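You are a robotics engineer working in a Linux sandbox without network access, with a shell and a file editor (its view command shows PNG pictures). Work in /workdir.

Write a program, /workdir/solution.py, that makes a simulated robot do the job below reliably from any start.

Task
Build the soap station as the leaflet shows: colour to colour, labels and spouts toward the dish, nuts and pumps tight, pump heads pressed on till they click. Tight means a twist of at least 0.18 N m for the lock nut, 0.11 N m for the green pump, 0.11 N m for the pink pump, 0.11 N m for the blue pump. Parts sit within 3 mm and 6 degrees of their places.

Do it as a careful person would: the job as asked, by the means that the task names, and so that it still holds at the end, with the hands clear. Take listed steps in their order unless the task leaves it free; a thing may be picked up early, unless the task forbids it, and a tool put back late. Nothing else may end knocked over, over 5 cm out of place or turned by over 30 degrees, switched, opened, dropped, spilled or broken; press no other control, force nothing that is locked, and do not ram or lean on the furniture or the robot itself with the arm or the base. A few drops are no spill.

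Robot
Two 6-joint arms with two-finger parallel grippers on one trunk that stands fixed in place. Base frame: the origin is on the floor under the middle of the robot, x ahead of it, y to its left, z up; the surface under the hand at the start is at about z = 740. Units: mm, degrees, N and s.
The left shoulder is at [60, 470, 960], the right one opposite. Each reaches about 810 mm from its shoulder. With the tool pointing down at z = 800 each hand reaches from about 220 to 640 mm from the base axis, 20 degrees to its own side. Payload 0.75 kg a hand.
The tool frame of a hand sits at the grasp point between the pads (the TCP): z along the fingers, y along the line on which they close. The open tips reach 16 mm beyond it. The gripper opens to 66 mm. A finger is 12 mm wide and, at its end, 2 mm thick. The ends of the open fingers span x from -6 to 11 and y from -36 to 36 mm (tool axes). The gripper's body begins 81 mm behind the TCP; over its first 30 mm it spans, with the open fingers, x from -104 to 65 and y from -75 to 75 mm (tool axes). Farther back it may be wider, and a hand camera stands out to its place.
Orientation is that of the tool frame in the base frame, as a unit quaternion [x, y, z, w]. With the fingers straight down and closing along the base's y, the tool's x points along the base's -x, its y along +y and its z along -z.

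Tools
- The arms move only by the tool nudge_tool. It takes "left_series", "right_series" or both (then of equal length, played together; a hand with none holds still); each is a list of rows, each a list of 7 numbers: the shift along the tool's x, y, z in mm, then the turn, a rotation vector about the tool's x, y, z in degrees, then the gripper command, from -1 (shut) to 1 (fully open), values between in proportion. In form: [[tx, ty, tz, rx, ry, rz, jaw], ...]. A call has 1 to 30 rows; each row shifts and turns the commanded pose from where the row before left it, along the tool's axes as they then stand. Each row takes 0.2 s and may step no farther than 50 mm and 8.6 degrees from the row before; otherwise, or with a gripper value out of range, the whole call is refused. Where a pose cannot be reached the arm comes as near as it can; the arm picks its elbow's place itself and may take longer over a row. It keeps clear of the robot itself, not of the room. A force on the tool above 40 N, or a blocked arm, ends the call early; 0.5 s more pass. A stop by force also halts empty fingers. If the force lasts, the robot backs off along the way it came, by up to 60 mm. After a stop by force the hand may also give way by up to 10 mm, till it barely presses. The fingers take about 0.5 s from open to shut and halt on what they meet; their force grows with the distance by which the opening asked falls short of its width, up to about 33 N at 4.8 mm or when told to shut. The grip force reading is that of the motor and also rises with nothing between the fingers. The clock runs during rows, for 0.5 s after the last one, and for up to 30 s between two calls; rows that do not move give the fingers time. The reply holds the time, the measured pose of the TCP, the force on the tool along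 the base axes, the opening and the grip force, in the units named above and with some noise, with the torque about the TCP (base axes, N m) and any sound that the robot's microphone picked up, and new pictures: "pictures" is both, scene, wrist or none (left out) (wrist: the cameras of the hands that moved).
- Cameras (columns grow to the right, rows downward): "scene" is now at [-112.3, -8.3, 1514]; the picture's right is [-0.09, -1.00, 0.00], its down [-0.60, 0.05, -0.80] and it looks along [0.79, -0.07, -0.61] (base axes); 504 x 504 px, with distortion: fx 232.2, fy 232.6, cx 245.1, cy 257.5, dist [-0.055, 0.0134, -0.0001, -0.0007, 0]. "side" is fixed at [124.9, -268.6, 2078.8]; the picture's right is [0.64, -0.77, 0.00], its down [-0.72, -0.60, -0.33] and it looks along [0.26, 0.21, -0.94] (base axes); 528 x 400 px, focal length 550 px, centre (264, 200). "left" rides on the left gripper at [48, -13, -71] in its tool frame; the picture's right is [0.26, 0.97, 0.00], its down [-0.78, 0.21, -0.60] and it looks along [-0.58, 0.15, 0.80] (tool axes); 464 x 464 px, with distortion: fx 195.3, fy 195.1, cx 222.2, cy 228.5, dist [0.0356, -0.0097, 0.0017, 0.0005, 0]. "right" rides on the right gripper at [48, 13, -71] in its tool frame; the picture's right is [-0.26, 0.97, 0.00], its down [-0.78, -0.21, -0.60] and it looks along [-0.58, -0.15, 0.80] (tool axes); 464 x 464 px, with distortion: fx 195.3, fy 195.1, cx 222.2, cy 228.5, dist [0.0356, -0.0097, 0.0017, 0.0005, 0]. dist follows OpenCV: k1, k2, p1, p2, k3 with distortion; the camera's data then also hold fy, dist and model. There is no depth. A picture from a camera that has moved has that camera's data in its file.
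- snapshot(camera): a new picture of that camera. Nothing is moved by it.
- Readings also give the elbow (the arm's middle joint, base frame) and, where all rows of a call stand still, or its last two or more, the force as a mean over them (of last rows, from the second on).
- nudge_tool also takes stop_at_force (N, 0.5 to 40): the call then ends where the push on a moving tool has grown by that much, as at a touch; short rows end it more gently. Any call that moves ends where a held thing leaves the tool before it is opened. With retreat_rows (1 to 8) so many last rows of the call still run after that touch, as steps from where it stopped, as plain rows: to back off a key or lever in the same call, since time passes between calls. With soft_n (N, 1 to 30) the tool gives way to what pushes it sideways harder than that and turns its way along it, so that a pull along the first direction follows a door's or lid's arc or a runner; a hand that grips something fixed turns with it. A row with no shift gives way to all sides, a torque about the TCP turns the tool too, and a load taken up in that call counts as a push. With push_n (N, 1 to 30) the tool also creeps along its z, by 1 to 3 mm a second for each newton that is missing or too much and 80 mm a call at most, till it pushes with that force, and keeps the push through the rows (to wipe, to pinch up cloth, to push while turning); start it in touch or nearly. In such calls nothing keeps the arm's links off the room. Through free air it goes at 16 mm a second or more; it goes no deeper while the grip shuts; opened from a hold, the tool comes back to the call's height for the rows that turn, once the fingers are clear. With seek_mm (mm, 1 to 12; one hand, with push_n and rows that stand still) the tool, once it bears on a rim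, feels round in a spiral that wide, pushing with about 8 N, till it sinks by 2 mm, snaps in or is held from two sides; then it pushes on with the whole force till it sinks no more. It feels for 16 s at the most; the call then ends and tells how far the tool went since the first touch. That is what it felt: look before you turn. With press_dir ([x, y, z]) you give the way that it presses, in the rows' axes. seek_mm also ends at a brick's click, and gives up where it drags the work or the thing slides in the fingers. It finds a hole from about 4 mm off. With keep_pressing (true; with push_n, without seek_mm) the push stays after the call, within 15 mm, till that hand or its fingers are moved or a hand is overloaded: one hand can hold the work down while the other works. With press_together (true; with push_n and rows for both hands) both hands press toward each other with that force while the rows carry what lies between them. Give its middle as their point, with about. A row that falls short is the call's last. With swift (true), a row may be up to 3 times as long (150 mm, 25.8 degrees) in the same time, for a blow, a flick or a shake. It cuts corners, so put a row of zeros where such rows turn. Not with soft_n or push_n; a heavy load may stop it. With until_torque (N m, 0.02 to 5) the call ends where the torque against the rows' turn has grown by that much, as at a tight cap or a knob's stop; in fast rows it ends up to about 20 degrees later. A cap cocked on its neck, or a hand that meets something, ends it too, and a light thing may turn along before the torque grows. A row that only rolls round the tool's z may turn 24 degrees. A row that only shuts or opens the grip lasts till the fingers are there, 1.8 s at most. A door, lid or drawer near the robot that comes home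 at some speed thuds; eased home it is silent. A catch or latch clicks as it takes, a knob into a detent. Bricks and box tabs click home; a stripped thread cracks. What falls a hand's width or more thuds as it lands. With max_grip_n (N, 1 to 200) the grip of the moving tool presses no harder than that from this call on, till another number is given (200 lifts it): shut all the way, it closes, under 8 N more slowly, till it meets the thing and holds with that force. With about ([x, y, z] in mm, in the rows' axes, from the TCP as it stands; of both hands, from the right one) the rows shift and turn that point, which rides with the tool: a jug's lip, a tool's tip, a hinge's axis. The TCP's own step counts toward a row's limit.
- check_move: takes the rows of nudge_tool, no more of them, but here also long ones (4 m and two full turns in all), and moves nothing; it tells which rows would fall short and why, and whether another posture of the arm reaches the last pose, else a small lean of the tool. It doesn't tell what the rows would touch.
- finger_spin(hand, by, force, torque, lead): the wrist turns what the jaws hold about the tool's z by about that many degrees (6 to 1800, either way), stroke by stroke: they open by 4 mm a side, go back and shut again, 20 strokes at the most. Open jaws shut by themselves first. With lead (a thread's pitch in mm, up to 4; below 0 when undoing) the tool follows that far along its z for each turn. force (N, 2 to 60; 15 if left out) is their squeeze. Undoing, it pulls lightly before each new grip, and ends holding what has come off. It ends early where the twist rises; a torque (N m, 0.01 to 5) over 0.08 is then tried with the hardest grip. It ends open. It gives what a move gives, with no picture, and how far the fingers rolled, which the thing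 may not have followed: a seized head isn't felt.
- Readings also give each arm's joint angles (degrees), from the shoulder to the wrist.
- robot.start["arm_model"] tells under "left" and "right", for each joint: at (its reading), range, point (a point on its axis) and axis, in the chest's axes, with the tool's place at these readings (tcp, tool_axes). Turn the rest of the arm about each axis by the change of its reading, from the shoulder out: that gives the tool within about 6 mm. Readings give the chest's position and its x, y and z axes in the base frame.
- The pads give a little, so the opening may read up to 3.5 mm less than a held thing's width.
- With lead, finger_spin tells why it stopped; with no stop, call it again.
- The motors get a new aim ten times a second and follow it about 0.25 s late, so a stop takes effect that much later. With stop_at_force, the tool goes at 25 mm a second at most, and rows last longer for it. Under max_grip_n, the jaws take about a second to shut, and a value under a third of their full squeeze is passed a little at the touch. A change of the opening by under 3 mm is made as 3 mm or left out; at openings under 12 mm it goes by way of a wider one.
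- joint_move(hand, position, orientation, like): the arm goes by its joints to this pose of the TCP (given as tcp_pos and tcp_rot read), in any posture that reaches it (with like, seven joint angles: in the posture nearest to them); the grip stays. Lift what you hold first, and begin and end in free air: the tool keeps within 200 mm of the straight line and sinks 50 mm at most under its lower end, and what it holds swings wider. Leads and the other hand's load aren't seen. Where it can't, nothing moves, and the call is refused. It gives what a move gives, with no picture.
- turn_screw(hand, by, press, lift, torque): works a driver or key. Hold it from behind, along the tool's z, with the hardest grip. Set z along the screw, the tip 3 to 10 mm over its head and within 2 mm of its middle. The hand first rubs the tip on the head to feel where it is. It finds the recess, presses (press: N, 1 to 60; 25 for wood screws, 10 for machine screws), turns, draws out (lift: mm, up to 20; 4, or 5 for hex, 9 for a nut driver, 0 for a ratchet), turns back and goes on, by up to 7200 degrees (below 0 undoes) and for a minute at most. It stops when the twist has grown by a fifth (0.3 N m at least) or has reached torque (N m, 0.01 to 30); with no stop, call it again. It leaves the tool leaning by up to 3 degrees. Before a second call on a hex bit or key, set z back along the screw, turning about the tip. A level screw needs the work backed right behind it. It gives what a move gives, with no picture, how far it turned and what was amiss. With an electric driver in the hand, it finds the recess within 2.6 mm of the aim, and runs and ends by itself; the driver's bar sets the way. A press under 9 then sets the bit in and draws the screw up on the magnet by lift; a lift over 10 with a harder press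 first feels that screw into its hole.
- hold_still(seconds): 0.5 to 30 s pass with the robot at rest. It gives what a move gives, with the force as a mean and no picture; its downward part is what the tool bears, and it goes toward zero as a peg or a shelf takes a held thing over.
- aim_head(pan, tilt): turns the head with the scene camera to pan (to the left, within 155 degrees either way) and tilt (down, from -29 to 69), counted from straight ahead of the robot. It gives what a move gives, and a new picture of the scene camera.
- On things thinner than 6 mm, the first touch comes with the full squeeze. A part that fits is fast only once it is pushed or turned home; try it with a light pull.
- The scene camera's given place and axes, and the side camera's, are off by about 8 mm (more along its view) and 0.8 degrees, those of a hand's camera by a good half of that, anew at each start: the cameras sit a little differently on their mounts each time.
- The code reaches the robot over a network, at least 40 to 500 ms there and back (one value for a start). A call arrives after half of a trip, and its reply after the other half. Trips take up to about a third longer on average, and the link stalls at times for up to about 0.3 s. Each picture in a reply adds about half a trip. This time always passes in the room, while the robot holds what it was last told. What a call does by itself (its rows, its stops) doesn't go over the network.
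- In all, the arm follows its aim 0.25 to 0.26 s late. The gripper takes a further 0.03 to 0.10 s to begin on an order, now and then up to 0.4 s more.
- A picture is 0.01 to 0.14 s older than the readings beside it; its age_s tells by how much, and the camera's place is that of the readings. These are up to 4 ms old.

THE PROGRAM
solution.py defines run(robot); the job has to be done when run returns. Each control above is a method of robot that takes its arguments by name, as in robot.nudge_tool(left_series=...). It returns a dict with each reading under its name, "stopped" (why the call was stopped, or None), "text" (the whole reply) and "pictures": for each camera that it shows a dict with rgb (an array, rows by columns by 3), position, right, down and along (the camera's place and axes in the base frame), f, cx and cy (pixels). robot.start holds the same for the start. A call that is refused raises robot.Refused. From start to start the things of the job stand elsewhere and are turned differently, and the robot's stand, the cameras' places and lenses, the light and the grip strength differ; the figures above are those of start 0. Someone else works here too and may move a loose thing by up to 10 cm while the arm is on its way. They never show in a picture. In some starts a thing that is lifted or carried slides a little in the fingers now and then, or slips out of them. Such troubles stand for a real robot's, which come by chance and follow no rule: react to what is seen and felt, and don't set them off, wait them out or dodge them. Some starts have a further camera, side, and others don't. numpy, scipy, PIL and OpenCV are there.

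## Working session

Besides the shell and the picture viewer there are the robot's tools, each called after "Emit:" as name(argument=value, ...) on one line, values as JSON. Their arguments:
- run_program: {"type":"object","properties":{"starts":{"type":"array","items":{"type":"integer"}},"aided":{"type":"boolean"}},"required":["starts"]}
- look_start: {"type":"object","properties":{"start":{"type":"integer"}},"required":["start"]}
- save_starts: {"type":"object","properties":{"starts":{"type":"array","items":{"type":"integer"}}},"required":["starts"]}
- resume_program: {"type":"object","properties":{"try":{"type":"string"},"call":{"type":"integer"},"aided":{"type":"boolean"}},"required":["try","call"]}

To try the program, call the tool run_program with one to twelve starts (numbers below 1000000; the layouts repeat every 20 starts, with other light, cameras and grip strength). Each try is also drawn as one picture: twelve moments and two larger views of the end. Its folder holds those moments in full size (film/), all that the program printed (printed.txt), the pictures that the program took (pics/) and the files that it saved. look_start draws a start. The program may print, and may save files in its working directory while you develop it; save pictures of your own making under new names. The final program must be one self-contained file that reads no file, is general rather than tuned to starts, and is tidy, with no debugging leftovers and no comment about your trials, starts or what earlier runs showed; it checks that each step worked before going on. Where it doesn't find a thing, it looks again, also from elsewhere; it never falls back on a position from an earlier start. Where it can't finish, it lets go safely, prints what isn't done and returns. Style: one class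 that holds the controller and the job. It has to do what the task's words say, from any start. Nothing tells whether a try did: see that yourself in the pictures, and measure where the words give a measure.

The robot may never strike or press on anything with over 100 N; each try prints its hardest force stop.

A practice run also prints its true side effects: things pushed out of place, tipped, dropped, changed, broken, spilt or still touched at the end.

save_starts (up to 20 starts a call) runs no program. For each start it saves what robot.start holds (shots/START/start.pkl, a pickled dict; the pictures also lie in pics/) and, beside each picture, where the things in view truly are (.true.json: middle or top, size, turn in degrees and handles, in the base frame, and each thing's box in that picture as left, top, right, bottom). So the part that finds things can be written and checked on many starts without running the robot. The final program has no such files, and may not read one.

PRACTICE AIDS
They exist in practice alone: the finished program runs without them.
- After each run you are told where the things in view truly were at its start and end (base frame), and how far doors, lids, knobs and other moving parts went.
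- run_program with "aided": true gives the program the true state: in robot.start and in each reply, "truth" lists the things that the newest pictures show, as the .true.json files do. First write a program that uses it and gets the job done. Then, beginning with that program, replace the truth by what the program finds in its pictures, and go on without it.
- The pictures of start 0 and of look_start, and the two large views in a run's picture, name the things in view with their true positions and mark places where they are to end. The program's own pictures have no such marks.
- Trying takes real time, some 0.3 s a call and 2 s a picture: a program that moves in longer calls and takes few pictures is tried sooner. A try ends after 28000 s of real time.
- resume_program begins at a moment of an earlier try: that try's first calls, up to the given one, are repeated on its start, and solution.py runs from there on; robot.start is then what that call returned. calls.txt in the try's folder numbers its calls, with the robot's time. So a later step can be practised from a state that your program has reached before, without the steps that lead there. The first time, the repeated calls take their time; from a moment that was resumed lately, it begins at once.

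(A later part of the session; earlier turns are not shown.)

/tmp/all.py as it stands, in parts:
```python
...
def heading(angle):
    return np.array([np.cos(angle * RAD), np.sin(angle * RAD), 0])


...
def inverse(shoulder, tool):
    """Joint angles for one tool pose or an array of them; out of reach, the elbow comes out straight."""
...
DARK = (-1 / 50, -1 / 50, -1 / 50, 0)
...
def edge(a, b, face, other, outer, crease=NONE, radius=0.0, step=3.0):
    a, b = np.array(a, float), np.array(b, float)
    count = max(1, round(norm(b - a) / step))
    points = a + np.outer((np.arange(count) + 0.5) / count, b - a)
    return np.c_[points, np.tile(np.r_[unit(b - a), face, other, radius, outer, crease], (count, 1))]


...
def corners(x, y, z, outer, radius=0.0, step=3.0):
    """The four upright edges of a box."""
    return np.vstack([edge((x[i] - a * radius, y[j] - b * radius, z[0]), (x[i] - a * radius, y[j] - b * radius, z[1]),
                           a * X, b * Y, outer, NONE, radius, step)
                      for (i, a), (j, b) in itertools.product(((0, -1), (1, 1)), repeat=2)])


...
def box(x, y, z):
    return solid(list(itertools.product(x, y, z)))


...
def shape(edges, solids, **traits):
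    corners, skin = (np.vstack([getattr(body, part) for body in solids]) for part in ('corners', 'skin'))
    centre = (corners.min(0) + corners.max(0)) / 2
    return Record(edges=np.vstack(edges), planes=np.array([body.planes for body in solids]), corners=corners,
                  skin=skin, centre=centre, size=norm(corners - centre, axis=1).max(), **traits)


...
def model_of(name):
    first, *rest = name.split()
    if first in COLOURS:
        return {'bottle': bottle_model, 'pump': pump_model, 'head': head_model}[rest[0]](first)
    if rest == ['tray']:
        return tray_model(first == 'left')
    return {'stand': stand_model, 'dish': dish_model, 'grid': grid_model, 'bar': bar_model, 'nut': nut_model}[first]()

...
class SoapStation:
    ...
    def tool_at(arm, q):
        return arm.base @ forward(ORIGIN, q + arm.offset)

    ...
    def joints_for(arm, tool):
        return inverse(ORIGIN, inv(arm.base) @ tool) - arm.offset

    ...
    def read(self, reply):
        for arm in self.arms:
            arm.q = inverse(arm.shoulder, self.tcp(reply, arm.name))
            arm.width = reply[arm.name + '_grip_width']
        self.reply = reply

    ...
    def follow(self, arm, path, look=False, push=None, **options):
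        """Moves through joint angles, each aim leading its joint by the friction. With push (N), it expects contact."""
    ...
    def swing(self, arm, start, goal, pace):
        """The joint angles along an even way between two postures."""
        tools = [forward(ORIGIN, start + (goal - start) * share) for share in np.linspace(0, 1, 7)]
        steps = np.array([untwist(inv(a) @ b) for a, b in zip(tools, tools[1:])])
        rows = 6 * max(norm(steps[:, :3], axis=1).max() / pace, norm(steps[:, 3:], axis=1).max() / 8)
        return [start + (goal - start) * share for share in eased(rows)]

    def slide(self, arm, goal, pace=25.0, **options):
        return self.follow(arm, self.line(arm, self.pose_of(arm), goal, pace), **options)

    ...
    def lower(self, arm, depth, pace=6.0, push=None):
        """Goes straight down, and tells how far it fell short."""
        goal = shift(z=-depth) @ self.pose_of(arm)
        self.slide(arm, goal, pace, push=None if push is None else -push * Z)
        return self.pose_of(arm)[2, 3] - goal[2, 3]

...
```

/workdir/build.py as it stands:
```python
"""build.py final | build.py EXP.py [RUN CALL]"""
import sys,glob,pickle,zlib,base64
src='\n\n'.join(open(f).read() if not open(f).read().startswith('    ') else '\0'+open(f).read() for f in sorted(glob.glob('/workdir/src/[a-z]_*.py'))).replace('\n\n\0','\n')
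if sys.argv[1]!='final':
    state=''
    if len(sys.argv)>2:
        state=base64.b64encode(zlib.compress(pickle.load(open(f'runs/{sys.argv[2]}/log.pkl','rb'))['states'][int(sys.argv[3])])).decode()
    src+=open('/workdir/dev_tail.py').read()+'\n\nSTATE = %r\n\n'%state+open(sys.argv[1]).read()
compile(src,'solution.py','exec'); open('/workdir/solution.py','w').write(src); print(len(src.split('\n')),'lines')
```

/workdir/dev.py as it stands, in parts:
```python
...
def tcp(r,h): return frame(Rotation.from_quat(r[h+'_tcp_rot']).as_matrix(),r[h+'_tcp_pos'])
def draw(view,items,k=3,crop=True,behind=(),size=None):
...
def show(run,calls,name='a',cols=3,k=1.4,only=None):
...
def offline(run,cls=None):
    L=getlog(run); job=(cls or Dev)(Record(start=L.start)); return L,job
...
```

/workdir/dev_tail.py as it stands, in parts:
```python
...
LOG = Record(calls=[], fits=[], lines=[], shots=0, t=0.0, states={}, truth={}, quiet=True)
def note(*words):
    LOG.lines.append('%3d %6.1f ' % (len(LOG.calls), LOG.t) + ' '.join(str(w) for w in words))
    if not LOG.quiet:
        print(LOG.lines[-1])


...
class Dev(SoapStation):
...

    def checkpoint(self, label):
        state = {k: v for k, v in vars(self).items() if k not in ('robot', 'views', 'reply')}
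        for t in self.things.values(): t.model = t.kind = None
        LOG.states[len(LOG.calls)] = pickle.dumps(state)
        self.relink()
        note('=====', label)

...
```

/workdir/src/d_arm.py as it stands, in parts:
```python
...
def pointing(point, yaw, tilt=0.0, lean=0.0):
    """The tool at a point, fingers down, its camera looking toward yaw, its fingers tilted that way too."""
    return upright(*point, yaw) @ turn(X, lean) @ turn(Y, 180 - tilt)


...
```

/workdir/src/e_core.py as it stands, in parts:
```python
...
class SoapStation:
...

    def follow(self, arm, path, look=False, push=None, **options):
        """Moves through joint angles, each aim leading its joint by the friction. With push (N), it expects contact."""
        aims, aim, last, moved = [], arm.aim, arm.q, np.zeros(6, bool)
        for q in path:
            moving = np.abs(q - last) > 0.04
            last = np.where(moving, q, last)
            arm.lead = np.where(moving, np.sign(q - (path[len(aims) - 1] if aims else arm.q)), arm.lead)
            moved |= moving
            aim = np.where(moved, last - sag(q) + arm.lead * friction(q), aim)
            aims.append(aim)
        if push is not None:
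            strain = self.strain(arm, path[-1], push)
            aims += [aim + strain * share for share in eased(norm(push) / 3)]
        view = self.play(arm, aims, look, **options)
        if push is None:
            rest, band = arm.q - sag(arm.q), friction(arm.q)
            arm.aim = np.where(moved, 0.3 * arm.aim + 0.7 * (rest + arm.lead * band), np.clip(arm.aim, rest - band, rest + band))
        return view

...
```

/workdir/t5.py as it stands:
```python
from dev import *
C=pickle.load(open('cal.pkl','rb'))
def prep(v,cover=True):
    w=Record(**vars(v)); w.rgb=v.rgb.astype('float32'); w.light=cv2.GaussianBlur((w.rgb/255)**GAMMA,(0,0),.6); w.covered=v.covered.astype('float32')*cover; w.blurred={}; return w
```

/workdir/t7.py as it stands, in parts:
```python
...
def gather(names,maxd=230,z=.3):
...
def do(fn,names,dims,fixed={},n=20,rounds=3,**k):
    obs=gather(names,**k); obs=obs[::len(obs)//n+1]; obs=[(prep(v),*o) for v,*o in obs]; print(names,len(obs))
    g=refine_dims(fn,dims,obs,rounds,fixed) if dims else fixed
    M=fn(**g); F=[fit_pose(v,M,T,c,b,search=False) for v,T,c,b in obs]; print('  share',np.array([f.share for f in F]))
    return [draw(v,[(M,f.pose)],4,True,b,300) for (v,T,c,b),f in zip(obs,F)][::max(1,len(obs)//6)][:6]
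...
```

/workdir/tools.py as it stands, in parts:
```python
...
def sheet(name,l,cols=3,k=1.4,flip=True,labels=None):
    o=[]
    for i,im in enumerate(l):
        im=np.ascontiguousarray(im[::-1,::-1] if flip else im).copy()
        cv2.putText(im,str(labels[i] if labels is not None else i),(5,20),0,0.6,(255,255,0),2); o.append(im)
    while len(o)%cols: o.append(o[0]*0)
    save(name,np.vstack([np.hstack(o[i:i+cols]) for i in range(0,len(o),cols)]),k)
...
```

```bash
cd /workdir && tail -n +38 runs/010_start14/trace.txt | cut -c1-130
```

```text
 29   68.4 short -0.3117492611797843 [-0.41 -1.18 -0.31 -0.46 -0.1   0.05]
 30   69.4    fit stand ok  share 1.00 n 117 off 0.7 [ 0.  -0.2  0.1 -0.  -0.1 -0.1]
 30   69.4    fit dish ok  share 0.91 n 150 off 1.1 [ 0.1 -0.  -0.1  0.1 -0.1  0. ]
 30   69.4 seated [-0.32 -0.99 -0.4  -0.37 -0.12 -0.04]
 32   72.9    fit stand ok  share 0.89 n 221 off 1.2 [-0.1 -0.3  0.2  0.  -0.   0. ]
 32   72.9    fit dish ok  share 0.94 n 183 off 0.9 [ 0.6  0.  -0.5  0.2  0.2  0. ]
 32   72.9 left [ 0.26 -0.97 -0.91 -0.16  0.11 -0.  ]
 32   72.9 ===== dish
 32   72.9 plan grid 3.2586315012008678 right -20
 33   75.8    fit grid ok  share 0.97 n 110 off 1.8 [-4.3 -0.5  0.8 -0.   0.  -0.3]
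 35   78.2    fit grid ok  share 0.98 n 111 off 1.7 [ 0.7  0.1 -0.3  0.  -0.1  0. ]
 37   80.3    fit grid ok  share 0.97 n 110 off 0.8 [ 0.2  0.1 -0.   0.  -0.  -0.1]
 40   83.7    fit grid ok  share 0.88 n 100 off 1.2 [ 0.2 -0.1 -0.3  0.  -0.1  0.1]
 41   85.0 gripped grid 34.9 of 36 [ 0.17  0.3  -1.3   0.   -0.11 -0.07]
 42   86.6    fit grid ok  share 0.86 n 82 off 1.0 [ 0.4 -0.2 -0.5 -0.1 -0.2  0.1]
 44   94.8    fit stand ok  share 0.99 n 245 off 1.2 [-0.2  0.4 -0.3 -0.2 -0.1  0. ]
 44   94.8    fit grid ok  share 0.81 n 76 off 1.0 [ 0.3 -0.1 -0.1 -0.   0.   0.1]
 46   97.3    fit stand ok  share 1.00 n 233 off 1.3 [ 0.1  0.1 -0.3 -0.1 -0.1 -0.1]
 46   97.3    fit grid ok  share 0.84 n 80 off 0.8 [-0.   0.1  0.2 -0.1 -0.  -0. ]
 46   97.3 hover 2.4159721032758625 [-0.21 -0.27 16.42 -0.1   0.03 -0.04]
 47   99.0 short 4.5002268194135695 [-1.7  -1.29 13.52 -0.37  0.44  0.13]
 48  101.2 short 12.66029487480671 [-6.1  -4.47 12.74 -1.16  1.72  0.04]
 49  102.2    fit stand ok  share 1.00 n 233 off 1.9 [ 0.4  0.4 -0.   0.  -0.2 -0.1]
 49  102.2    fit grid BAD share 0.29 n 28 off 1.3 [-0.1 -0.2  0.1  0.  -0.1 -0.1]
 49  102.2 seated [-6.   -4.46 12.7  -1.26  1.69  0.08]
 50  104.1 nudge_tool {'right hand out of reach, approached as far as the arm can': "row 1 (row 1: the arm can't take that pose fr
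 51  105.9    fit stand ok  share 0.98 n 403 off 0.6 [-0.1  0.1 -0.  -0.  -0.   0. ]
 51  105.9    fit grid BAD share 0.43 n 48 off 1.6 [ 0.5  1.4 -0.1 -0.4 -0.4 -0.9]
 51  105.9 left [-6.   -4.46 12.7  -1.26  1.69  0.08]
 51  105.9 ===== grid
 51  105.9 plan green bottle 0.4605310891104472 left -10
 53  115.5    fit green bottle ok  share 0.64 n 61 off 0.7 [0.5 1.7 0.3 0.1 0.  0.4]
 55  118.2    fit green bottle ok  share 0.53 n 52 off 0.8 [ 0.  -0.3  0.2  0.1  0.1 -0.1]
 56  119.2    fit green bottle ok  share 0.52 n 52 off 0.8 [ 0.1 -0.1  0.3  0.   0.1 -0. ]
 59  122.9    fit green bottle ok  share 0.67 n 63 off 1.0 [-0.4 -0.2  0.   0.   0.1  0.1]
 61  125.1 gripped green bottle 20.8 of 22 [ 0.73  0.42  1.84 -0.51  0.16 -0.03]
 62  126.9    fit green bottle ok  share 0.62 n 43 off 1.3 [-0.1  1.5  0.1  0.4  0.4  0.3]
 63  132.2    fit stand ok  share 0.86 n 260 off 0.5 [-0.2 -0.3  0.1 -0.1  0.1 -0. ]
 63  132.2    fit green bottle ok  share 0.76 n 52 off 0.8 [ 0.   0.3  0.1  0.1  0.  -0.2]
 65  134.6    fit stand ok  share 0.85 n 271 off 1.1 [ 0.2  0.5 -0.   0.  -0.   0. ]
 65  134.6    fit green bottle ok  share 0.72 n 50 off 0.4 [ 0.   0.1  0.1  0.   0.  -0. ]
 66  135.7    fit stand ok  share 0.86 n 273 off 0.9 [-0.3  0.2 -0.2  0.   0.1  0. ]
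 66  135.7    fit green bottle ok  share 0.70 n 49 off 0.3 [ 0.   0.1  0.   0.  -0.  -0. ]
 67  136.8    fit stand ok  share 0.85 n 252 off 0.5 [ 0.  -0.   0.1 -0.   0.   0. ]
 67  136.8    fit green bottle ok  share 0.72 n 50 off 0.2 [-0. -0.  0. -0.  0.  0.]
 69  138.9    fit stand ok  share 0.86 n 273 off 0.7 [-0.2 -0.   0.1 -0.   0.  -0. ]
 69  138.9    fit green bottle ok  share 0.71 n 49 off 0.3 [ 0.   0.1  0.   0.   0.  -0. ]
 69  138.9 hover 3.4565315377338948 [ 0.53  0.17 23.45  0.1   0.01 -0.19]
 70  140.8 short 2.5673475960703627 [-0.03 -1.35 17.57 -0.03  0.1  -0.02]
 71  143.2 short 0.06563008968237227 [-0.11 -2.32  0.07 -0.25  0.02 -0.07]
 72  144.2    fit stand ok  share 0.84 n 247 off 0.9 [ 0.1 -0.1 -0.2  0.   0.1 -0.1]
 72  144.2    fit green bottle ok  share 0.68 n 39 off 0.3 [ 0. -0.  0.  0. -0.  0.]
 72  144.2 seated [-0.09 -2.24  0.19 -0.25 -0.01 -0.2 ]
 74  147.9    fit stand ok  share 0.84 n 239 off 1.1 [-0.3 -0.3  0.1 -0.1  0.1 -0.1]
 74  147.9    fit green bottle ok  share 0.68 n 57 off 0.9 [ 0.5  0.4  0.5  0.  -0.1 -0.8]
 74  147.9 left [ 0.37 -1.89  0.68 -0.25 -0.12 -1.02]
 74  147.9 ===== green bottle
 74  147.9 plan pink bottle 0.5500518955137452 left 10
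 75  154.5    fit pink bottle ok  share 0.79 n 83 off 1.1 [ 1.7  1.3 -0.6 -0.  -0.2  0. ]
 77  157.0    fit pink bottle ok  share 0.77 n 88 off 0.7 [ 0.1 -0.1  0.   0.1  0.   0.1]
 80  160.6    fit pink bottle ok  share 0.75 n 85 off 1.7 [ 0.1 -0.4  0.3  0.1  0.1 -0.1]
 81  161.9 gripped pink bottle 20.8 of 22 [ 0.26  0.53 -1.05 -0.09  0.5  -0.22]
 82  163.7    fit pink bottle ok  share 0.84 n 78 off 1.1 [ 0.5  0.1  0.3  0.4 -0.   0.6]
 83  170.5    fit stand ok  share 0.94 n 242 off 1.0 [ 0.6  0.3 -0.1  0.1  0.   0.1]
 83  170.5    fit pink bottle ok  share 0.70 n 65 off 0.5 [ 0.   0.  -0.   0.1  0.1 -0. ]
 85  173.0    fit stand ok  share 0.94 n 208 off 0.9 [-0.1 -0.2  0.1  0.   0.   0.1]
 85  173.0    fit pink bottle ok  share 0.72 n 67 off 0.6 [ 0.1 -0.1 -0.  -0.   0.  -0. ]
 86  174.1    fit stand ok  share 0.94 n 221 off 0.6 [ 0.  -0.1  0.   0.  -0.   0.1]
 86  174.1    fit pink bottle ok  share 0.72 n 67 off 0.5 [ 0.  -0.1 -0.  -0.   0.1 -0. ]
 87  175.2    fit stand ok  share 0.97 n 227 off 0.9 [ 0.1 -0.2 -0.1 -0.  -0.   0.1]
 87  175.2    fit pink bottle ok  share 0.71 n 66 off 0.4 [ 0.  -0.1 -0.  -0.   0.  -0. ]
 88  176.3    fit stand ok  share 0.95 n 227 off 0.9 [-0.3 -0.2 -0.   0.   0.  -0. ]
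 88  176.3    fit pink bottle ok  share 0.70 n 66 off 0.3 [ 0.   0.  -0.   0.   0.  -0.1]
 88  176.3 hover 1.8702954281446864 [-0.41 -1.16 21.88 -0.35  0.32 -0.  ]
 89  178.0 short 0.2618506425920941 [-0.48 -0.07 15.27 -0.28  0.42  0.15]
 90  180.3 short 0.1642467171163844 [ 0.04 -1.04  0.17 -0.44  0.39  0.17]
 91  181.3    fit stand ok  share 0.93 n 197 off 1.0 [ 0.3 -0.1 -0.1  0.1 -0.   0. ]
 91  181.3    fit pink bottle ok  share 0.67 n 46 off 0.6 [ 0.   0.1  0.  -0.   0.   0.1]
 91  181.3 seated [-0.09 -1.01  0.2  -0.44  0.4   0.21]
 93  184.8    fit stand ok  share 0.92 n 247 off 0.7 [-0.2  0.2 -0.1  0.   0.  -0. ]
 93  184.8    fit pink bottle ok  share 0.66 n 57 off 0.9 [-0.1  0.2 -0.4  0.5 -0.4  0.8]
 93  184.8 left [-0.22 -0.82 -0.2   0.06  0.04  0.96]
 93  184.8 ===== pink bottle
 93  184.8 plan blue bottle 0.7018823271293121 left 20
 94  188.8    fit blue bottle ok  share 0.77 n 89 off 0.7 [1.4 1.  0.2 0.1 0.  0.1]
 96  191.2    fit blue bottle ok  share 0.79 n 98 off 1.0 [ 0.  -0.1  0.4  0.  -0.   0. ]
 99  194.9    fit blue bottle ok  share 0.77 n 95 off 1.0 [ 0.2  0.   0.4 -0.  -0.1 -0. ]
101  196.9    fit blue bottle ok  share 0.81 n 99 off 0.8 [ 0.2  0.1  0.1 -0.  -0.1 -0.1]
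103  199.2 gripped blue bottle 20.8 of 22 [-1.19 -0.43 -0.36  0.47 -0.38 -0.17]
104  201.0    fit blue bottle ok  share 0.82 n 81 off 0.5 [-0.8 -0.3  0.  -0.3  0.4  0.2]
105  207.3    fit stand ok  share 0.90 n 114 off 0.7 [-0.1  0.5 -0.3  0.1 -0.  -0. ]
105  207.3    fit blue bottle ok  share 0.58 n 59 off 0.7 [ 0.1 -0.   0.1  0.   0.1  0. ]
107  209.8    fit stand ok  share 0.94 n 81 off 0.9 [-0.  -0.3  0.3 -0.  -0.   0.1]
107  209.8    fit blue bottle ok  share 0.60 n 60 off 0.5 [0.1 0.1 0.  0.1 0.  0.1]
109  211.9    fit stand ok  share 0.96 n 99 off 0.4 [-0.1  0.1  0.   0.  -0.  -0. ]
109  211.9    fit blue bottle ok  share 0.63 n 63 off 0.5 [ 0.1 -0.   0.  -0.   0.   0. ]
110  213.0    fit stand ok  share 0.95 n 112 off 0.4 [ 0.1  0.   0.1  0.  -0.  -0. ]
110  213.0    fit blue bottle ok  share 0.62 n 63 off 0.4 [ 0.1 -0.   0.   0.   0.  -0. ]
111  214.1    fit stand ok  share 0.94 n 112 off 0.5 [-0.1  0.1  0.   0.  -0.   0. ]
111  214.1    fit blue bottle ok  share 0.59 n 60 off 0.4 [ 0.1 -0.   0.  -0.   0.  -0. ]
111  214.1 hover 2.847741302942154 [-0.73  0.15 22.84 -0.05  0.28  0.03]
112  215.8 short 2.355856207784882 [ 0.84 -1.58 17.39 -0.42 -0.03  0.01]
113  218.2 short 0.3728031711617632 [ 1.07 -1.81  0.36 -0.26 -0.01  0.04]
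114  219.1    fit stand ok  share 0.96 n 105 off 0.4 [-0.1 -0.1  0.   0.   0.  -0. ]
114  219.1    fit blue bottle ok  share 0.59 n 46 off 0.9 [ 0.1  0.1  0.  -0.   0.   0.1]
114  219.1 seated [ 0.95 -1.88  0.37 -0.34  0.03 -0.04]
116  223.1    fit stand ok  share 0.88 n 126 off 0.4 [-0.1 -0.   0.1 -0.  -0.  -0. ]
116  223.1    fit blue bottle ok  share 0.61 n 59 off 0.9 [ 0.4  0.5 -0.3  0.4 -0.2  0.9]
116  223.1 left [ 1.29 -1.43  0.12  0.01 -0.17  0.89]
116  223.1 ===== blue bottle
116  223.1 plan bar 2.123510626193185 right -20
118  230.3    fit bar ok  share 1.00 n 261 off 0.3 [ 0.8 -0.7 -0.  -0.  -0.  -0.1]
120  232.8    fit bar ok  share 1.00 n 252 off 0.6 [ 0.  -0.   0.2 -0.  -0.1  0. ]
123  236.3    fit bar ok  share 1.00 n 242 off 0.9 [-0.  -0.3  0.1 -0.   0.   0.1]
125  239.2 gripped bar 36.8 of 37.8 [ 0.73  0.64  2.26 -0.04  0.47  0.14]
126  241.0    fit bar ok  share 0.97 n 217 off 1.2 [ 0.4 -0.2  0.5 -0.1 -0.1 -0.1]
128  249.3    fit stand ok  share 0.83 n 95 off 1.0 [-0.2 -0.6  0.1 -0.1  0.   0. ]
128  249.3    fit bar ok  share 0.84 n 189 off 0.3 [ 0.1 -0.   0.  -0.   0.   0. ]
130  251.8    fit stand ok  share 0.80 n 75 off 0.2 [-0.1 -0.  -0.1 -0.   0.   0. ]
130  251.8    fit bar ok  share 0.93 n 208 off 1.1 [ 0.1  0.   0.1 -0.  -0.2 -0. ]
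132  253.8    fit stand ok  share 0.83 n 90 off 0.7 [-0.2  0.2 -0.1  0.   0.   0. ]
132  253.8    fit bar ok  share 0.88 n 197 off 0.6 [ 0.   0.   0.1 -0.  -0.1 -0. ]
133  254.9    fit stand ok  share 0.78 n 74 off 0.5 [ 0.2 -0.1  0.  -0.  -0.   0. ]
133  254.9    fit bar ok  share 0.91 n 205 off 0.5 [ 0.   0.   0.  -0.  -0.1  0. ]
134  256.0    fit stand ok  share 0.78 n 76 off 0.9 [ 0.3 -0.2  0.1 -0.  -0.1  0. ]
134  256.0    fit bar ok  share 0.91 n 203 off 0.4 [ 0.  0.  0. -0. -0. -0.]
134  256.0 hover 6.667302791856059 [ 0.56 -0.11 34.13 -0.06 -0.43  0.35]
135  258.1 short 4.8127182647674545 [-2.32 -1.42 27.35 -0.54  0.46  0.3 ]
136  260.9 short 25.392348396921193 [-10.32  -6.34  25.62  -2.61   2.84   0.19]
137  261.9    fit stand ok  share 0.80 n 78 off 0.5 [-0.1  0.2 -0.   0.   0.   0. ]
137  261.9    fit bar BAD share 0.40 n 90 off 1.4 [ 0.1  0.  -0.  -0.  -0.  -0.2]
137  261.9 seated [-10.37  -6.26  25.61  -2.61   2.84   0.19]
138  263.5 nudge_tool {'right hand out of reach, approached as far as the arm can': "row 1 (row 1: the arm can't take that pose fr
139  265.4    fit stand ok  share 0.92 n 147 off 0.5 [ 0.   0.   0.  -0.1 -0.   0. ]
139  265.4    fit bar ok  share 0.95 n 342 off 3.4 [ 0.4 -0.   1.6  0.7 -3.  -0.3]
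139  265.4 left [-9.94 -6.24 27.02 -1.95 -0.05 -0.1 ]
139  265.4 ===== bar
139  265.4 cpu 10
```

```bash
cd /workdir && python - <<'E'
p='/workdir/dev_tail.py'; s=open(p).read()
s=s.replace("    def checkpoint(self, label):",'''    def follow(self, arm, path, look=False, push=None, **options):
        q0, aim0 = arm.q, arm.aim
        view = super().follow(arm, path, look, push, **options)
        if getattr(LOG, 'moves', False): note('      want', path[-1] - q0, 'err', arm.q - path[-1], 'tcp', (self.tool_at(arm, arm.q) - self.tool_at(arm, path[-1]))[:3, 3].round(1))
        return view

    def checkpoint(self, label):''')
open(p,'w').write(s)
E
cat > x4.py <<'E'
def experiment(s):
    LOG.moves=True; rng=np.random.default_rng(1)
    for a in s.arms:
        s.follow(a, s.swing(a, a.q, s.joints_for(a, pointing(a.shoulder + (250, 40 * a.side, 70), 0)), 44))
    for a in s.arms:
      for r,tilt in ((550,0),(640,30)):
        T=pointing(a.shoulder*(1,1,0)+r*heading(-50*a.side)+(0,0,930),-50*a.side,tilt)
        s.follow(a,s.swing(a,a.q,s.joints_for(a,T),40)); note('POSE',a.name,a.q)
        s.slide(a,T,15)
        for d in (8,5,3,3,3,2,2,5): s.lower(a,d,3)
        note('up'); s.lower(a,-8,3); s.lower(a,-4,3); note('down'); s.lower(a,5,3); s.lower(a,3,3)
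      s.follow(a, s.swing(a, a.q, s.joints_for(a, pointing(a.shoulder + (250, 40 * a.side, 70), 0)), 44))
E
python build.py x4.py && python fake.py 14 2>&1 | tail -3
```

```text
1154 lines
 59  106.4       want [ 0.    0.16  0.3  -0.   -0.45  0.  ] err [-0.   -0.03 -0.    0.    0.   -0.  ] tcp [0.  0.  0.3]
 60  111.2       want [-59.09 -62.21  56.22   0.02  36.12  -9.09] err [ 0.01 -0.01  0.   -0.02  0.    0.01] tcp [-0. -0.  0.]
 60  111.2 cpu 0
```

Emit:
run_program(starts=[14])

```text
start 14: the program ran to its end; ended at 99 s after 60 calls; force stops 0; side effects: none; picture: runs/011_start14/film.png
truly, at the start (base frame, mm): soap station stand middle [427.0, -15.0, 800.0], turned 13.0 degrees; drip dish middle [376.0, -200.0, 752.0], turned 0.0 degrees; drip grid middle [376.0, -275.0, 754.0], turned 0.0 degrees; lock bar middle [426.0, -347.0, 760.0], turned 0.0 degrees; green pump bottle middle [462.0, 201.0, 800.0], turned -90.0 degrees; pink pump bottle middle [462.0, 349.0, 800.0], turned -90.0 degrees; blue pump bottle middle [462.0, 275.0, 800.0], turned -90.0 degrees; lock nut middle [517.0, -211.0, 753.0], turned 86.0 degrees; lock nut middle [495.0, -259.0, 753.0], turned 79.0 degrees; green pump middle [390.0, 275.0, 802.0], turned -90.0 degrees; green pump head middle [317.0, 200.0, 753.0], turned -25.0 degrees; pink pump middle [390.0, 201.0, 802.0], turned -90.0 degrees; pink pump head middle [317.0, 274.0, 753.0], turned -25.0 degrees; blue pump middle [390.0, 349.0, 802.0], turned -90.0 degrees; blue pump head middle [317.0, 348.0, 753.0], turned -25.0 degrees; pump bottle tray middle [426.0, 275.0, 779.0], turned -90.0 degrees
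truly, at the end (base frame, mm): soap station stand middle [427.0, -15.0, 800.0], turned 13.0 degrees; drip dish middle [376.0, -200.0, 752.0], turned 0.0 degrees; drip grid middle [376.0, -275.0, 754.0], turned 0.0 degrees; lock bar middle [426.0, -347.0, 760.0], turned 0.0 degrees; green pump bottle middle [462.0, 201.0, 800.0], turned -90.0 degrees; pink pump bottle middle [462.0, 349.0, 800.0], turned -90.0 degrees; blue pump bottle middle [462.0, 275.0, 800.0], turned -90.0 degrees; lock nut middle [517.0, -211.0, 753.0], turned 86.0 degrees; lock nut middle [495.0, -259.0, 753.0], turned 79.0 degrees; green pump middle [390.0, 275.0, 802.0], turned -90.0 degrees; green pump head middle [317.0, 200.0, 753.0], turned -25.0 degrees; pink pump middle [390.0, 201.0, 802.0], turned -90.0 degrees; pink pump head middle [317.0, 274.0, 753.0], turned -25.0 degrees; blue pump middle [390.0, 349.0, 802.0], turned -90.0 degrees; blue pump head middle [317.0, 348.0, 753.0], turned -25.0 degrees; pump bottle tray middle [426.0, 275.0, 779.0], turned -90.0 degrees
```

```bash
cd /workdir && cut -c11-140 runs/011_start14/trace.txt | sed 's/  */ /g'
```

```text
 want [ 50.37 -30.17 35.03 0. -6.08 50.26] err [ 0.23 0.63 -0.21 0.17 -0.1 0.21] tcp [ 1.7 1.9 -1.7]
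 want [-62.33 -42. 50.26 0.23 -9.51 -61.98] err [ 0.05 0.04 0.18 -0.15 -0.01 0.06] tcp [-0.7 -0.2 -1.1]
 want [-59.36 62.73 -68.25 -0.17 5.2 -9.34] err [-0.33 0.2 -0.54 0.06 0.75 -0.02] tcp [-2.7 -1.3 0.9]
 POSE left [-50.33 55.04 35.87 0.06 89.5 -0.02]
 want [ 0.33 -0.2 0.54 -0.06 -0.75 0.02] err [ 0.06 -0.72 1.1 -0.01 -0.89 -0.04] tcp [0.1 0.7 1.2]
 want [ 0. 0.1 1.35 -0. -1.45 0. ] err [ 0.04 0.24 -0.36 -0.05 0.22 0.04] tcp [ 0.4 -0.2 -0.4]
 want [ 0. 0.09 0.8 -0. -0.88 0. ] err [-0.02 0.1 -0.41 0.05 0.21 -0.02] tcp [ 0.5 -0.6 1.2]
 want [ 0. 0.06 0.47 -0. -0.53 0. ] err [ 0. 0.19 -0.28 0.1 0.13 -0.11] tcp [ 0.6 -0.1 -0.4]
 want [-0. 0.07 0.45 0. -0.52 -0. ] err [-0. -0.06 0.29 0. -0.22 -0. ] tcp [-0.2 0.2 -0.9]
 want [ 0. 0.08 0.44 0. -0.51 -0. ] err [-0.01 0.11 -0.07 0.06 0.11 -0.02] tcp [-0.1 0.2 -0.7]
 want [ 0. 0.05 0.28 0. -0.34 -0. ] err [-0. -0.16 0.08 -0.06 -0.07 0. ] tcp [-0.1 -0.2 1.1]
 want [ 0. 0.06 0.28 0. -0.34 -0. ] err [ 0.01 0.18 -0.38 0.06 0.36 0.01] tcp [0.3 0.1 0.3]
 want [-0. 0.15 0.68 0. -0.83 -0. ] err [ 0.03 -0.02 -0.12 -0.06 -0.01 0.03] tcp [ 0.4 -0.4 0.8]
 up
 want [ 0. -0.23 -1.12 -0. 1.34 0. ] err [ 0.02 0.06 0.36 -0.04 -0.05 -0.13] tcp [-0.8 1. -2.4]
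 want [ 0. -0.1 -0.58 -0. 0.68 0. ] err [-0.03 -0.21 0.36 0.05 -0.26 -0.03] tcp [-0.3 0.2 0.1]
 down
 want [-0. 0.13 0.71 0. -0.85 -0. ] err [ 0.05 -0. -0.45 -0.22 0.1 0.07] tcp [ 0.7 -1.3 2.4]
 want [ 0. 0.08 0.42 -0. -0.51 0. ] err [ 0. 0.11 -0.26 0. 0.15 -0.1 ] tcp [ 0.3 -0.3 0.3]
 want [ -0.14 -2.53 5.09 0.12 -31.99 0.31] err [-0.05 -0.03 0.41 0.35 -0.04 -0.14] tcp [-0.6 1.4 -2.4]
 POSE left [-50.05 52.62 45.94 0.35 51.78 -0.14]
 want [ 0.05 0.03 -0.41 -0.35 0.04 0.14] err [-0.03 -0.05 -0.13 -0.38 0.12 0.23] tcp [-1. -1. 1.3]
 want [ 0. 0.31 0.97 -0.01 -1.29 0.01] err [ 0.04 0.08 -0.01 0.16 -0.12 -0.03] tcp [ 0.9 0.3 -0.6]
 want [ 0. 0.22 0.57 -0. -0.79 0. ] err [-0.02 -0.03 -0.1 0.05 0.12 -0.15] tcp [-0. -0.1 0.8]
 want [ 0. 0.14 0.33 -0. -0.47 0. ] err [ 0.07 -0.11 0.07 -0.18 -0.01 0.14] tcp [0.1 0.3 0.7]
 want [ 0. 0.14 0.32 -0. -0.47 0. ] err [-0.04 -0.09 0.29 0.16 -0.15 -0.11] tcp [-0.4 0.5 -0.7]
 want [ 0. 0.15 0.31 -0. -0.46 0. ] err [ 0.03 0.09 -0.08 -0.12 0.11 0.2 ] tcp [ 0. 0.1 -0.6]
 want [ 0. 0.1 0.2 -0. -0.3 0. ] err [-0.05 -0.16 0.31 0.13 -0.27 -0.22] tcp [-0.4 0.1 0.1]
 want [-0. 0.11 0.2 -0. -0.3 0. ] err [ 0.05 -0.07 0.1 -0.03 -0.04 0.07] tcp [0.2 0.5 0.1]
 want [ 0. 0.27 0.48 -0. -0.75 0. ] err [-0. 0.14 -0.43 0. 0.29 -0. ] tcp [ 0.5 -0.6 0.9]
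 up
 want [ 0. -0.42 -0.78 0. 1.21 -0.01] err [ 0.04 0.11 0.25 -0.33 -0.08 0.14] tcp [-0.9 0.4 -2.8]
 want [ 0. -0.2 -0.41 0.01 0.61 -0.01] err [-0. 0.12 -0.09 0. -0.03 -0.01] tcp [ 0.2 -0.3 -0.7]
 down
 want [-0. 0.26 0.5 -0.01 -0.76 0.01] err [ 0.01 -0.29 0.11 0.13 -0.31 -0.11] tcp [ 0.8 -0.3 3. ]
 want [-0. 0.16 0.29 -0. -0.45 0. ] err [ 0.02 0.15 -0.37 -0.08 0.32 0.06] tcp [ 0.3 -0.3 0.3]
 want [ 58.98 -62.23 56.28 0.5 36.19 8.85] err [ 0.18 -0.03 0.55 -0.1 -0.38 0.19] tcp [-1. 0.3 -2.7]
 want [ 59.19 63.55 -68.93 0.15 5.17 9.06] err [ 0.04 0.85 -1.55 -0.01 0.95 0.34] tcp [ 0.9 1.6 -0.1]
 POSE right [50.04 55.69 34.86 -0.01 89.71 0.34]
 want [-0.04 -0.85 1.55 0.01 -0.95 -0.34] err [ 0.03 0.18 -0.14 0. -0.04 -0.29] tcp [ 0.2 0.6 -1. ]
 want [ 0. 0.09 1.37 -0. -1.46 -0. ] err [ 0. -0.38 1.34 0.15 -0.9 -0.01] tcp [-1.5 -0.9 -3.3]
 want [-0. 0.11 0.76 0. -0.87 -0. ] err [ 0. -0.08 0.15 0. -0.07 0. ] tcp [-0.2 -0.2 0. ]
 want [-0. 0.07 0.44 0. -0.51 -0. ] err [-0.01 -0.1 0.37 0. -0.27 -0.01] tcp [-0.2 -0.4 -1. ]
 want [ 0. 0.08 0.42 0. -0.5 -0. ] err [ 0.02 0.03 -0.38 -0.05 0.25 0.02] tcp [0.4 0.5 1.7]
 want [ 0. 0.09 0.42 0. -0.5 -0. ] err [ 0. 0.02 -0.58 -0. 0.56 0.01] tcp [0.2 0.3 2.8]
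 want [-0. 0.06 0.28 0. -0.34 -0. ] err [ 0.03 -0.09 -0.03 -0.05 0.01 0.04] tcp [0. 0.2 1. ]
 want [-0. 0.06 0.28 0. -0.33 -0. ] err [-0.01 -0.06 -0.11 0.06 0.03 -0.02] tcp [0.2 0.4 1.2]
 want [ 0. 0.16 0.67 0. -0.83 -0. ] err [ 0.01 -0.13 0.21 -0.05 -0.19 0.02] tcp [ 0. -0.1 0.1]
 up
 want [ 0. -0.24 -1.09 -0. 1.33 0. ] err [ 0.01 0.1 -0.2 -0.1 0.15 0.02] tcp [0.3 0. 0.1]
 want [ 0. -0.1 -0.58 0. 0.68 -0. ] err [-0.01 -0.05 0.2 0. -0.16 -0.01] tcp [-0.1 -0.2 -0.6]
 down
 want [ 0. 0.13 0.72 -0. -0.85 0. ] err [-0.04 -0.16 0.63 0.06 -0.62 -0.05] tcp [ 0. -0.3 -1.7]
 want [ 0. 0.09 0.4 0. -0.5 -0. ] err [ 0.03 -0.05 0.33 -0. -0.28 0.03] tcp [-0.4 -0.1 -1.2]
 want [ -0.07 -2. 3.25 -0.01 -30.73 0.24] err [-0.07 0.08 -0.35 -0.29 0.83 0.41] tcp [ 0.4 -2. 0.1]
 POSE right [49.93 52.73 45.18 -0.29 52.65 0.41]
 want [ 0.07 -0.08 0.35 0.29 -0.83 -0.41] err [-0.11 -0.07 -0.03 0.28 -0.14 -0.48] tcp [0.7 0.1 1.2]
 want [-0. 0.32 0.97 0.01 -1.29 -0.01] err [ 0.01 -0.04 0.18 0.32 -0.14 -0.13] tcp [-0.9 0.4 -0.6]
 want [ 0. 0.22 0.57 0.01 -0.79 -0.01] err [ 0.02 -0.08 0.23 -0.01 -0.15 0.02] tcp [-0.4 -0.2 -0.4]
 want [ 0. 0.14 0.33 0. -0.47 -0.01] err [ 0.04 0.02 -0.17 -0.09 0.05 0.08] tcp [0.2 0.5 0.9]
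 want [ 0. 0.14 0.32 0. -0.46 -0.01] err [-0.03 -0.07 -0.01 0.08 0.18 -0.06] tcp [-0.2 -0.4 0.5]
 want [ 0. 0.15 0.31 0. -0.46 -0.01] err [ 0.04 0.14 -0.11 -0.04 0.22 0.06] tcp [-0.5 0. -1.2]
 want [ 0. 0.1 0.2 0. -0.3 -0. ] err [ 0.01 0.02 -0.01 0. -0.26 0.01] tcp [0.4 0.7 0.3]
 want [ 0. 0.11 0.2 0. -0.3 -0. ] err [-0. 0.1 -0.14 0.03 0.3 -0.12] tcp [-0.3 -0.3 -0.7]
 want [ 0. 0.27 0.48 0.01 -0.75 -0.01] err [-0.03 0.08 0.03 0.09 -0.25 -0.07] tcp [ 0.4 0.4 -0.6]
 up
 want [-0. -0.43 -0.77 -0.01 1.2 0.02] err [ 0.15 0.13 -0.34 -0.76 0.19 0.5 ] tcp [0.7 0.3 0.5]
 want [ 0. -0.2 -0.41 0. 0.61 -0. ] err [ 0. -0.14 -0.03 0.06 -0.1 -0.19] tcp [0.2 0.5 1.9]
 down
 want [-0. 0.25 0.52 -0. -0.77 0. ] err [ 0.09 -0.21 0.4 0.04 -0.25 0.18] tcp [-1.3 0.2 0. ]
 want [-0. 0.16 0.3 0. -0.45 -0. ] err [-0.01 -0.16 0.35 0.01 -0.19 -0.01] tcp [-0.4 -0.6 -0.3]
 want [-59.27 -62.07 55.86 -0.02 36.66 -8.84] err [ 0.3 0.32 0.13 0.17 -0.08 0.17] tcp [ 0.4 1.9 -2.1]
 cpu 0
```

```bash
cd /workdir && cat > t12.py <<'E'
from dev import *
L,job=offline('011_start14'); np.set_printoptions(precision=3)
for h,k in (('left',0),('right',1)):
    D=[]
    for n,a,r in L.calls:
        q=inverse(job.arms[k].shoulder,tcp(r,h)); j=np.array(r[h+'_joint angles'])
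        D.append(np.r_[q,j])
    D=np.array(D); print(h, r[h+'_tcp_rot'], r[h+'_tcp_pos'], r[h+'_joint angles'])
    print(D[5],D[20] ,D[35],D[50],sep='\n')
    for i,c in enumerate((0,1,3,4,5,6)):
        A=np.c_[D[:,6+c],np.ones(len(D))]; w=np.linalg.lstsq(A,D[:,i],rcond=None)[0] if np.ptp(A[:,0])>5 else np.array([np.sign(np.corrcoef(A[:,0],D[:,i])[0,1]),0]); print(i,w,(D[:,i]-A@w).std())
E
python t12.py
```

```text
left [-0.002, 1.0, -0.002, -0.003] [306.2, 511.2, 1026.9] [-9.6, -20.1, 0.0, 116.9, 0.2, 83.6, -9.5]
[-49.923  54.636  38.881  -0.014  85.971  -0.02   49.9    43.3     0.     50.2     0.     86.      0.   ]
[-49.945  53.211  47.241  -0.355  49.369   0.211  50.     42.      0.     58.4     0.2    49.5    -0.2  ]
[  9.406  -8.602 105.478  -0.171  83.501   9.312  -9.4   -19.9     0.    116.7     0.1    83.5    -9.4  ]
[  9.579  -8.769 105.657  -0.171  83.489   9.37   -9.6   -20.      0.    116.8     0.2    83.6    -9.5  ]
0 [-1.    -0.002] 0.03289576561342039
1 [ 1.    11.231] 0.048373370767068345
2 [  1.    -11.224] 0.06570822242890927
3 [-1.  0.] 0.05945254886546968
4 [ 1.001 -0.153] 0.05695570179394318
5 [-0.998 -0.047] 0.058356864846149666
right [-0.001, 1.0, 0.002, -0.003] [310.4, -508.0, 1028.0] [-8.8, -19.4, 0.0, 116.0, 0.1, 83.8, -9.0]
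[ -9.157  -8.532 105.148  -0.15   83.592  -9.025  -9.1   -19.7     0.    116.3    -0.1    83.7    -9.1  ]
[ -9.141  -8.681 105.352  -0.15   83.538  -9.009  -9.2   -19.9     0.    116.5    -0.1    83.6    -9.1  ]
[50.021 54.719 40.701  0.153 84.636 -0.304 50.    43.6    0.    51.6    0.1   84.9   -0.3  ]
[49.926 53.235 47.913  0.595 48.626 -0.61  49.9   42.     0.    59.     0.6   48.7   -0.6  ]
0 [ 1.    -0.005] 0.046717145847396356
1 [ 0.999 11.202] 0.03934254628133311
2 [  0.999 -11.035] 0.07398540660267726
3 [1. 0.] 0.04710118953927476
4 [ 1.001 -0.162] 0.07365110262484074
5 [1.   0.05] 0.049265448334491826
```

```bash
cd /workdir && python -c "
from dev import *
show('010_start14',[46,69,74,134,137,139],k=1.3)"
```

```text
(no output)
```

View /workdir/v/a.png

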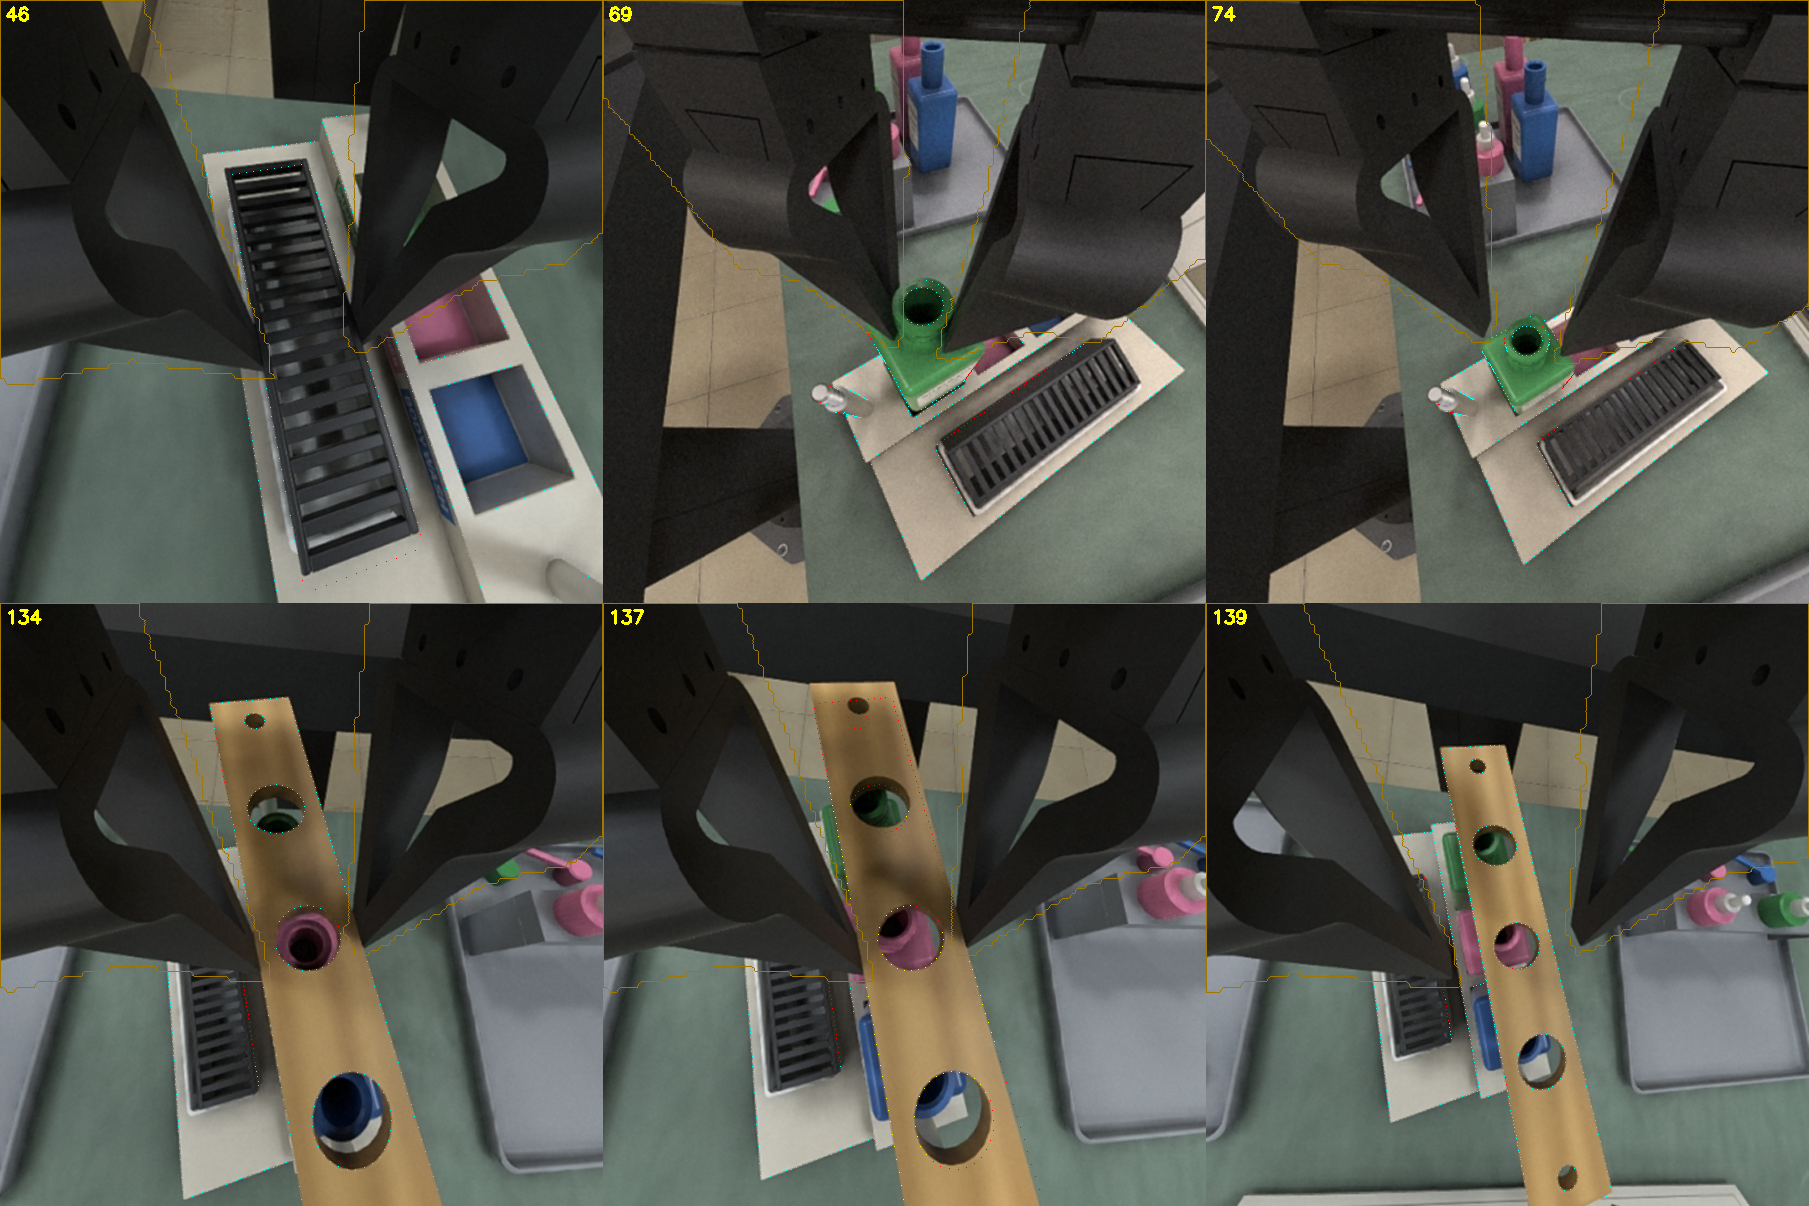

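```bash
cd /workdir && cat > t13.py <<'E'
from t7 import *
def gm(e=68,l=71.1,w=18,h=20.6):
    edges=[edge((-l+1,s*w,z),(l-1,s*w,z),f*Z,s*Y,DARK) for s in(-1,1) for z,f in((h,1),(0,-1))]+[edge((s*e,-14,h),(s*e,14,h),Z,s*X,DARK) for s in(-1,1)]+[corners((-l,l),(-w,w),(1,20),DARK)]
    return shape(edges,[box((-e,e),(-w,w),(0,h))],period=180)
ims=do(gm,['grid'],['e','l','w','h'],rounds=4)
obs=gather(['grid']); ims=[draw(prep(v),[(gm(),T)],5,True,b,600) for v,T,c,b in obs[::len(obs)//3][:3]]
obs=gather(['blue bottle','green bottle']); ims+=[draw(prep(v),[(model_of('blue bottle'),T)],5,True,b,600) for v,T,c,b in obs[::len(obs)//6][:6]]
sheet('a',ims,3,1)
E
python t13.py
```

```text
['grid'] 20
e=68.21(0.16) l=71.32(0.14) w=18.10(0.07) h=20.37(0.20) bias -0.24 rms 0.25
e=68.33(0.17) l=71.43(0.15) w=18.12(0.07) h=20.22(0.20) bias -0.21 rms 0.26
e=68.41(0.17) l=71.49(0.15) w=18.12(0.06) h=20.09(0.18) bias -0.17 rms 0.26
e=68.45(0.17) l=71.51(0.16) w=18.13(0.06) h=20.03(0.17) bias -0.17 rms 0.24
  share [0.81 0.87 0.63 0.94 0.66 0.99 0.83 1.   1.   0.94 0.84 0.93 0.52 1.   0.71 0.6  0.76 0.92 0.81 0.8 ]
```

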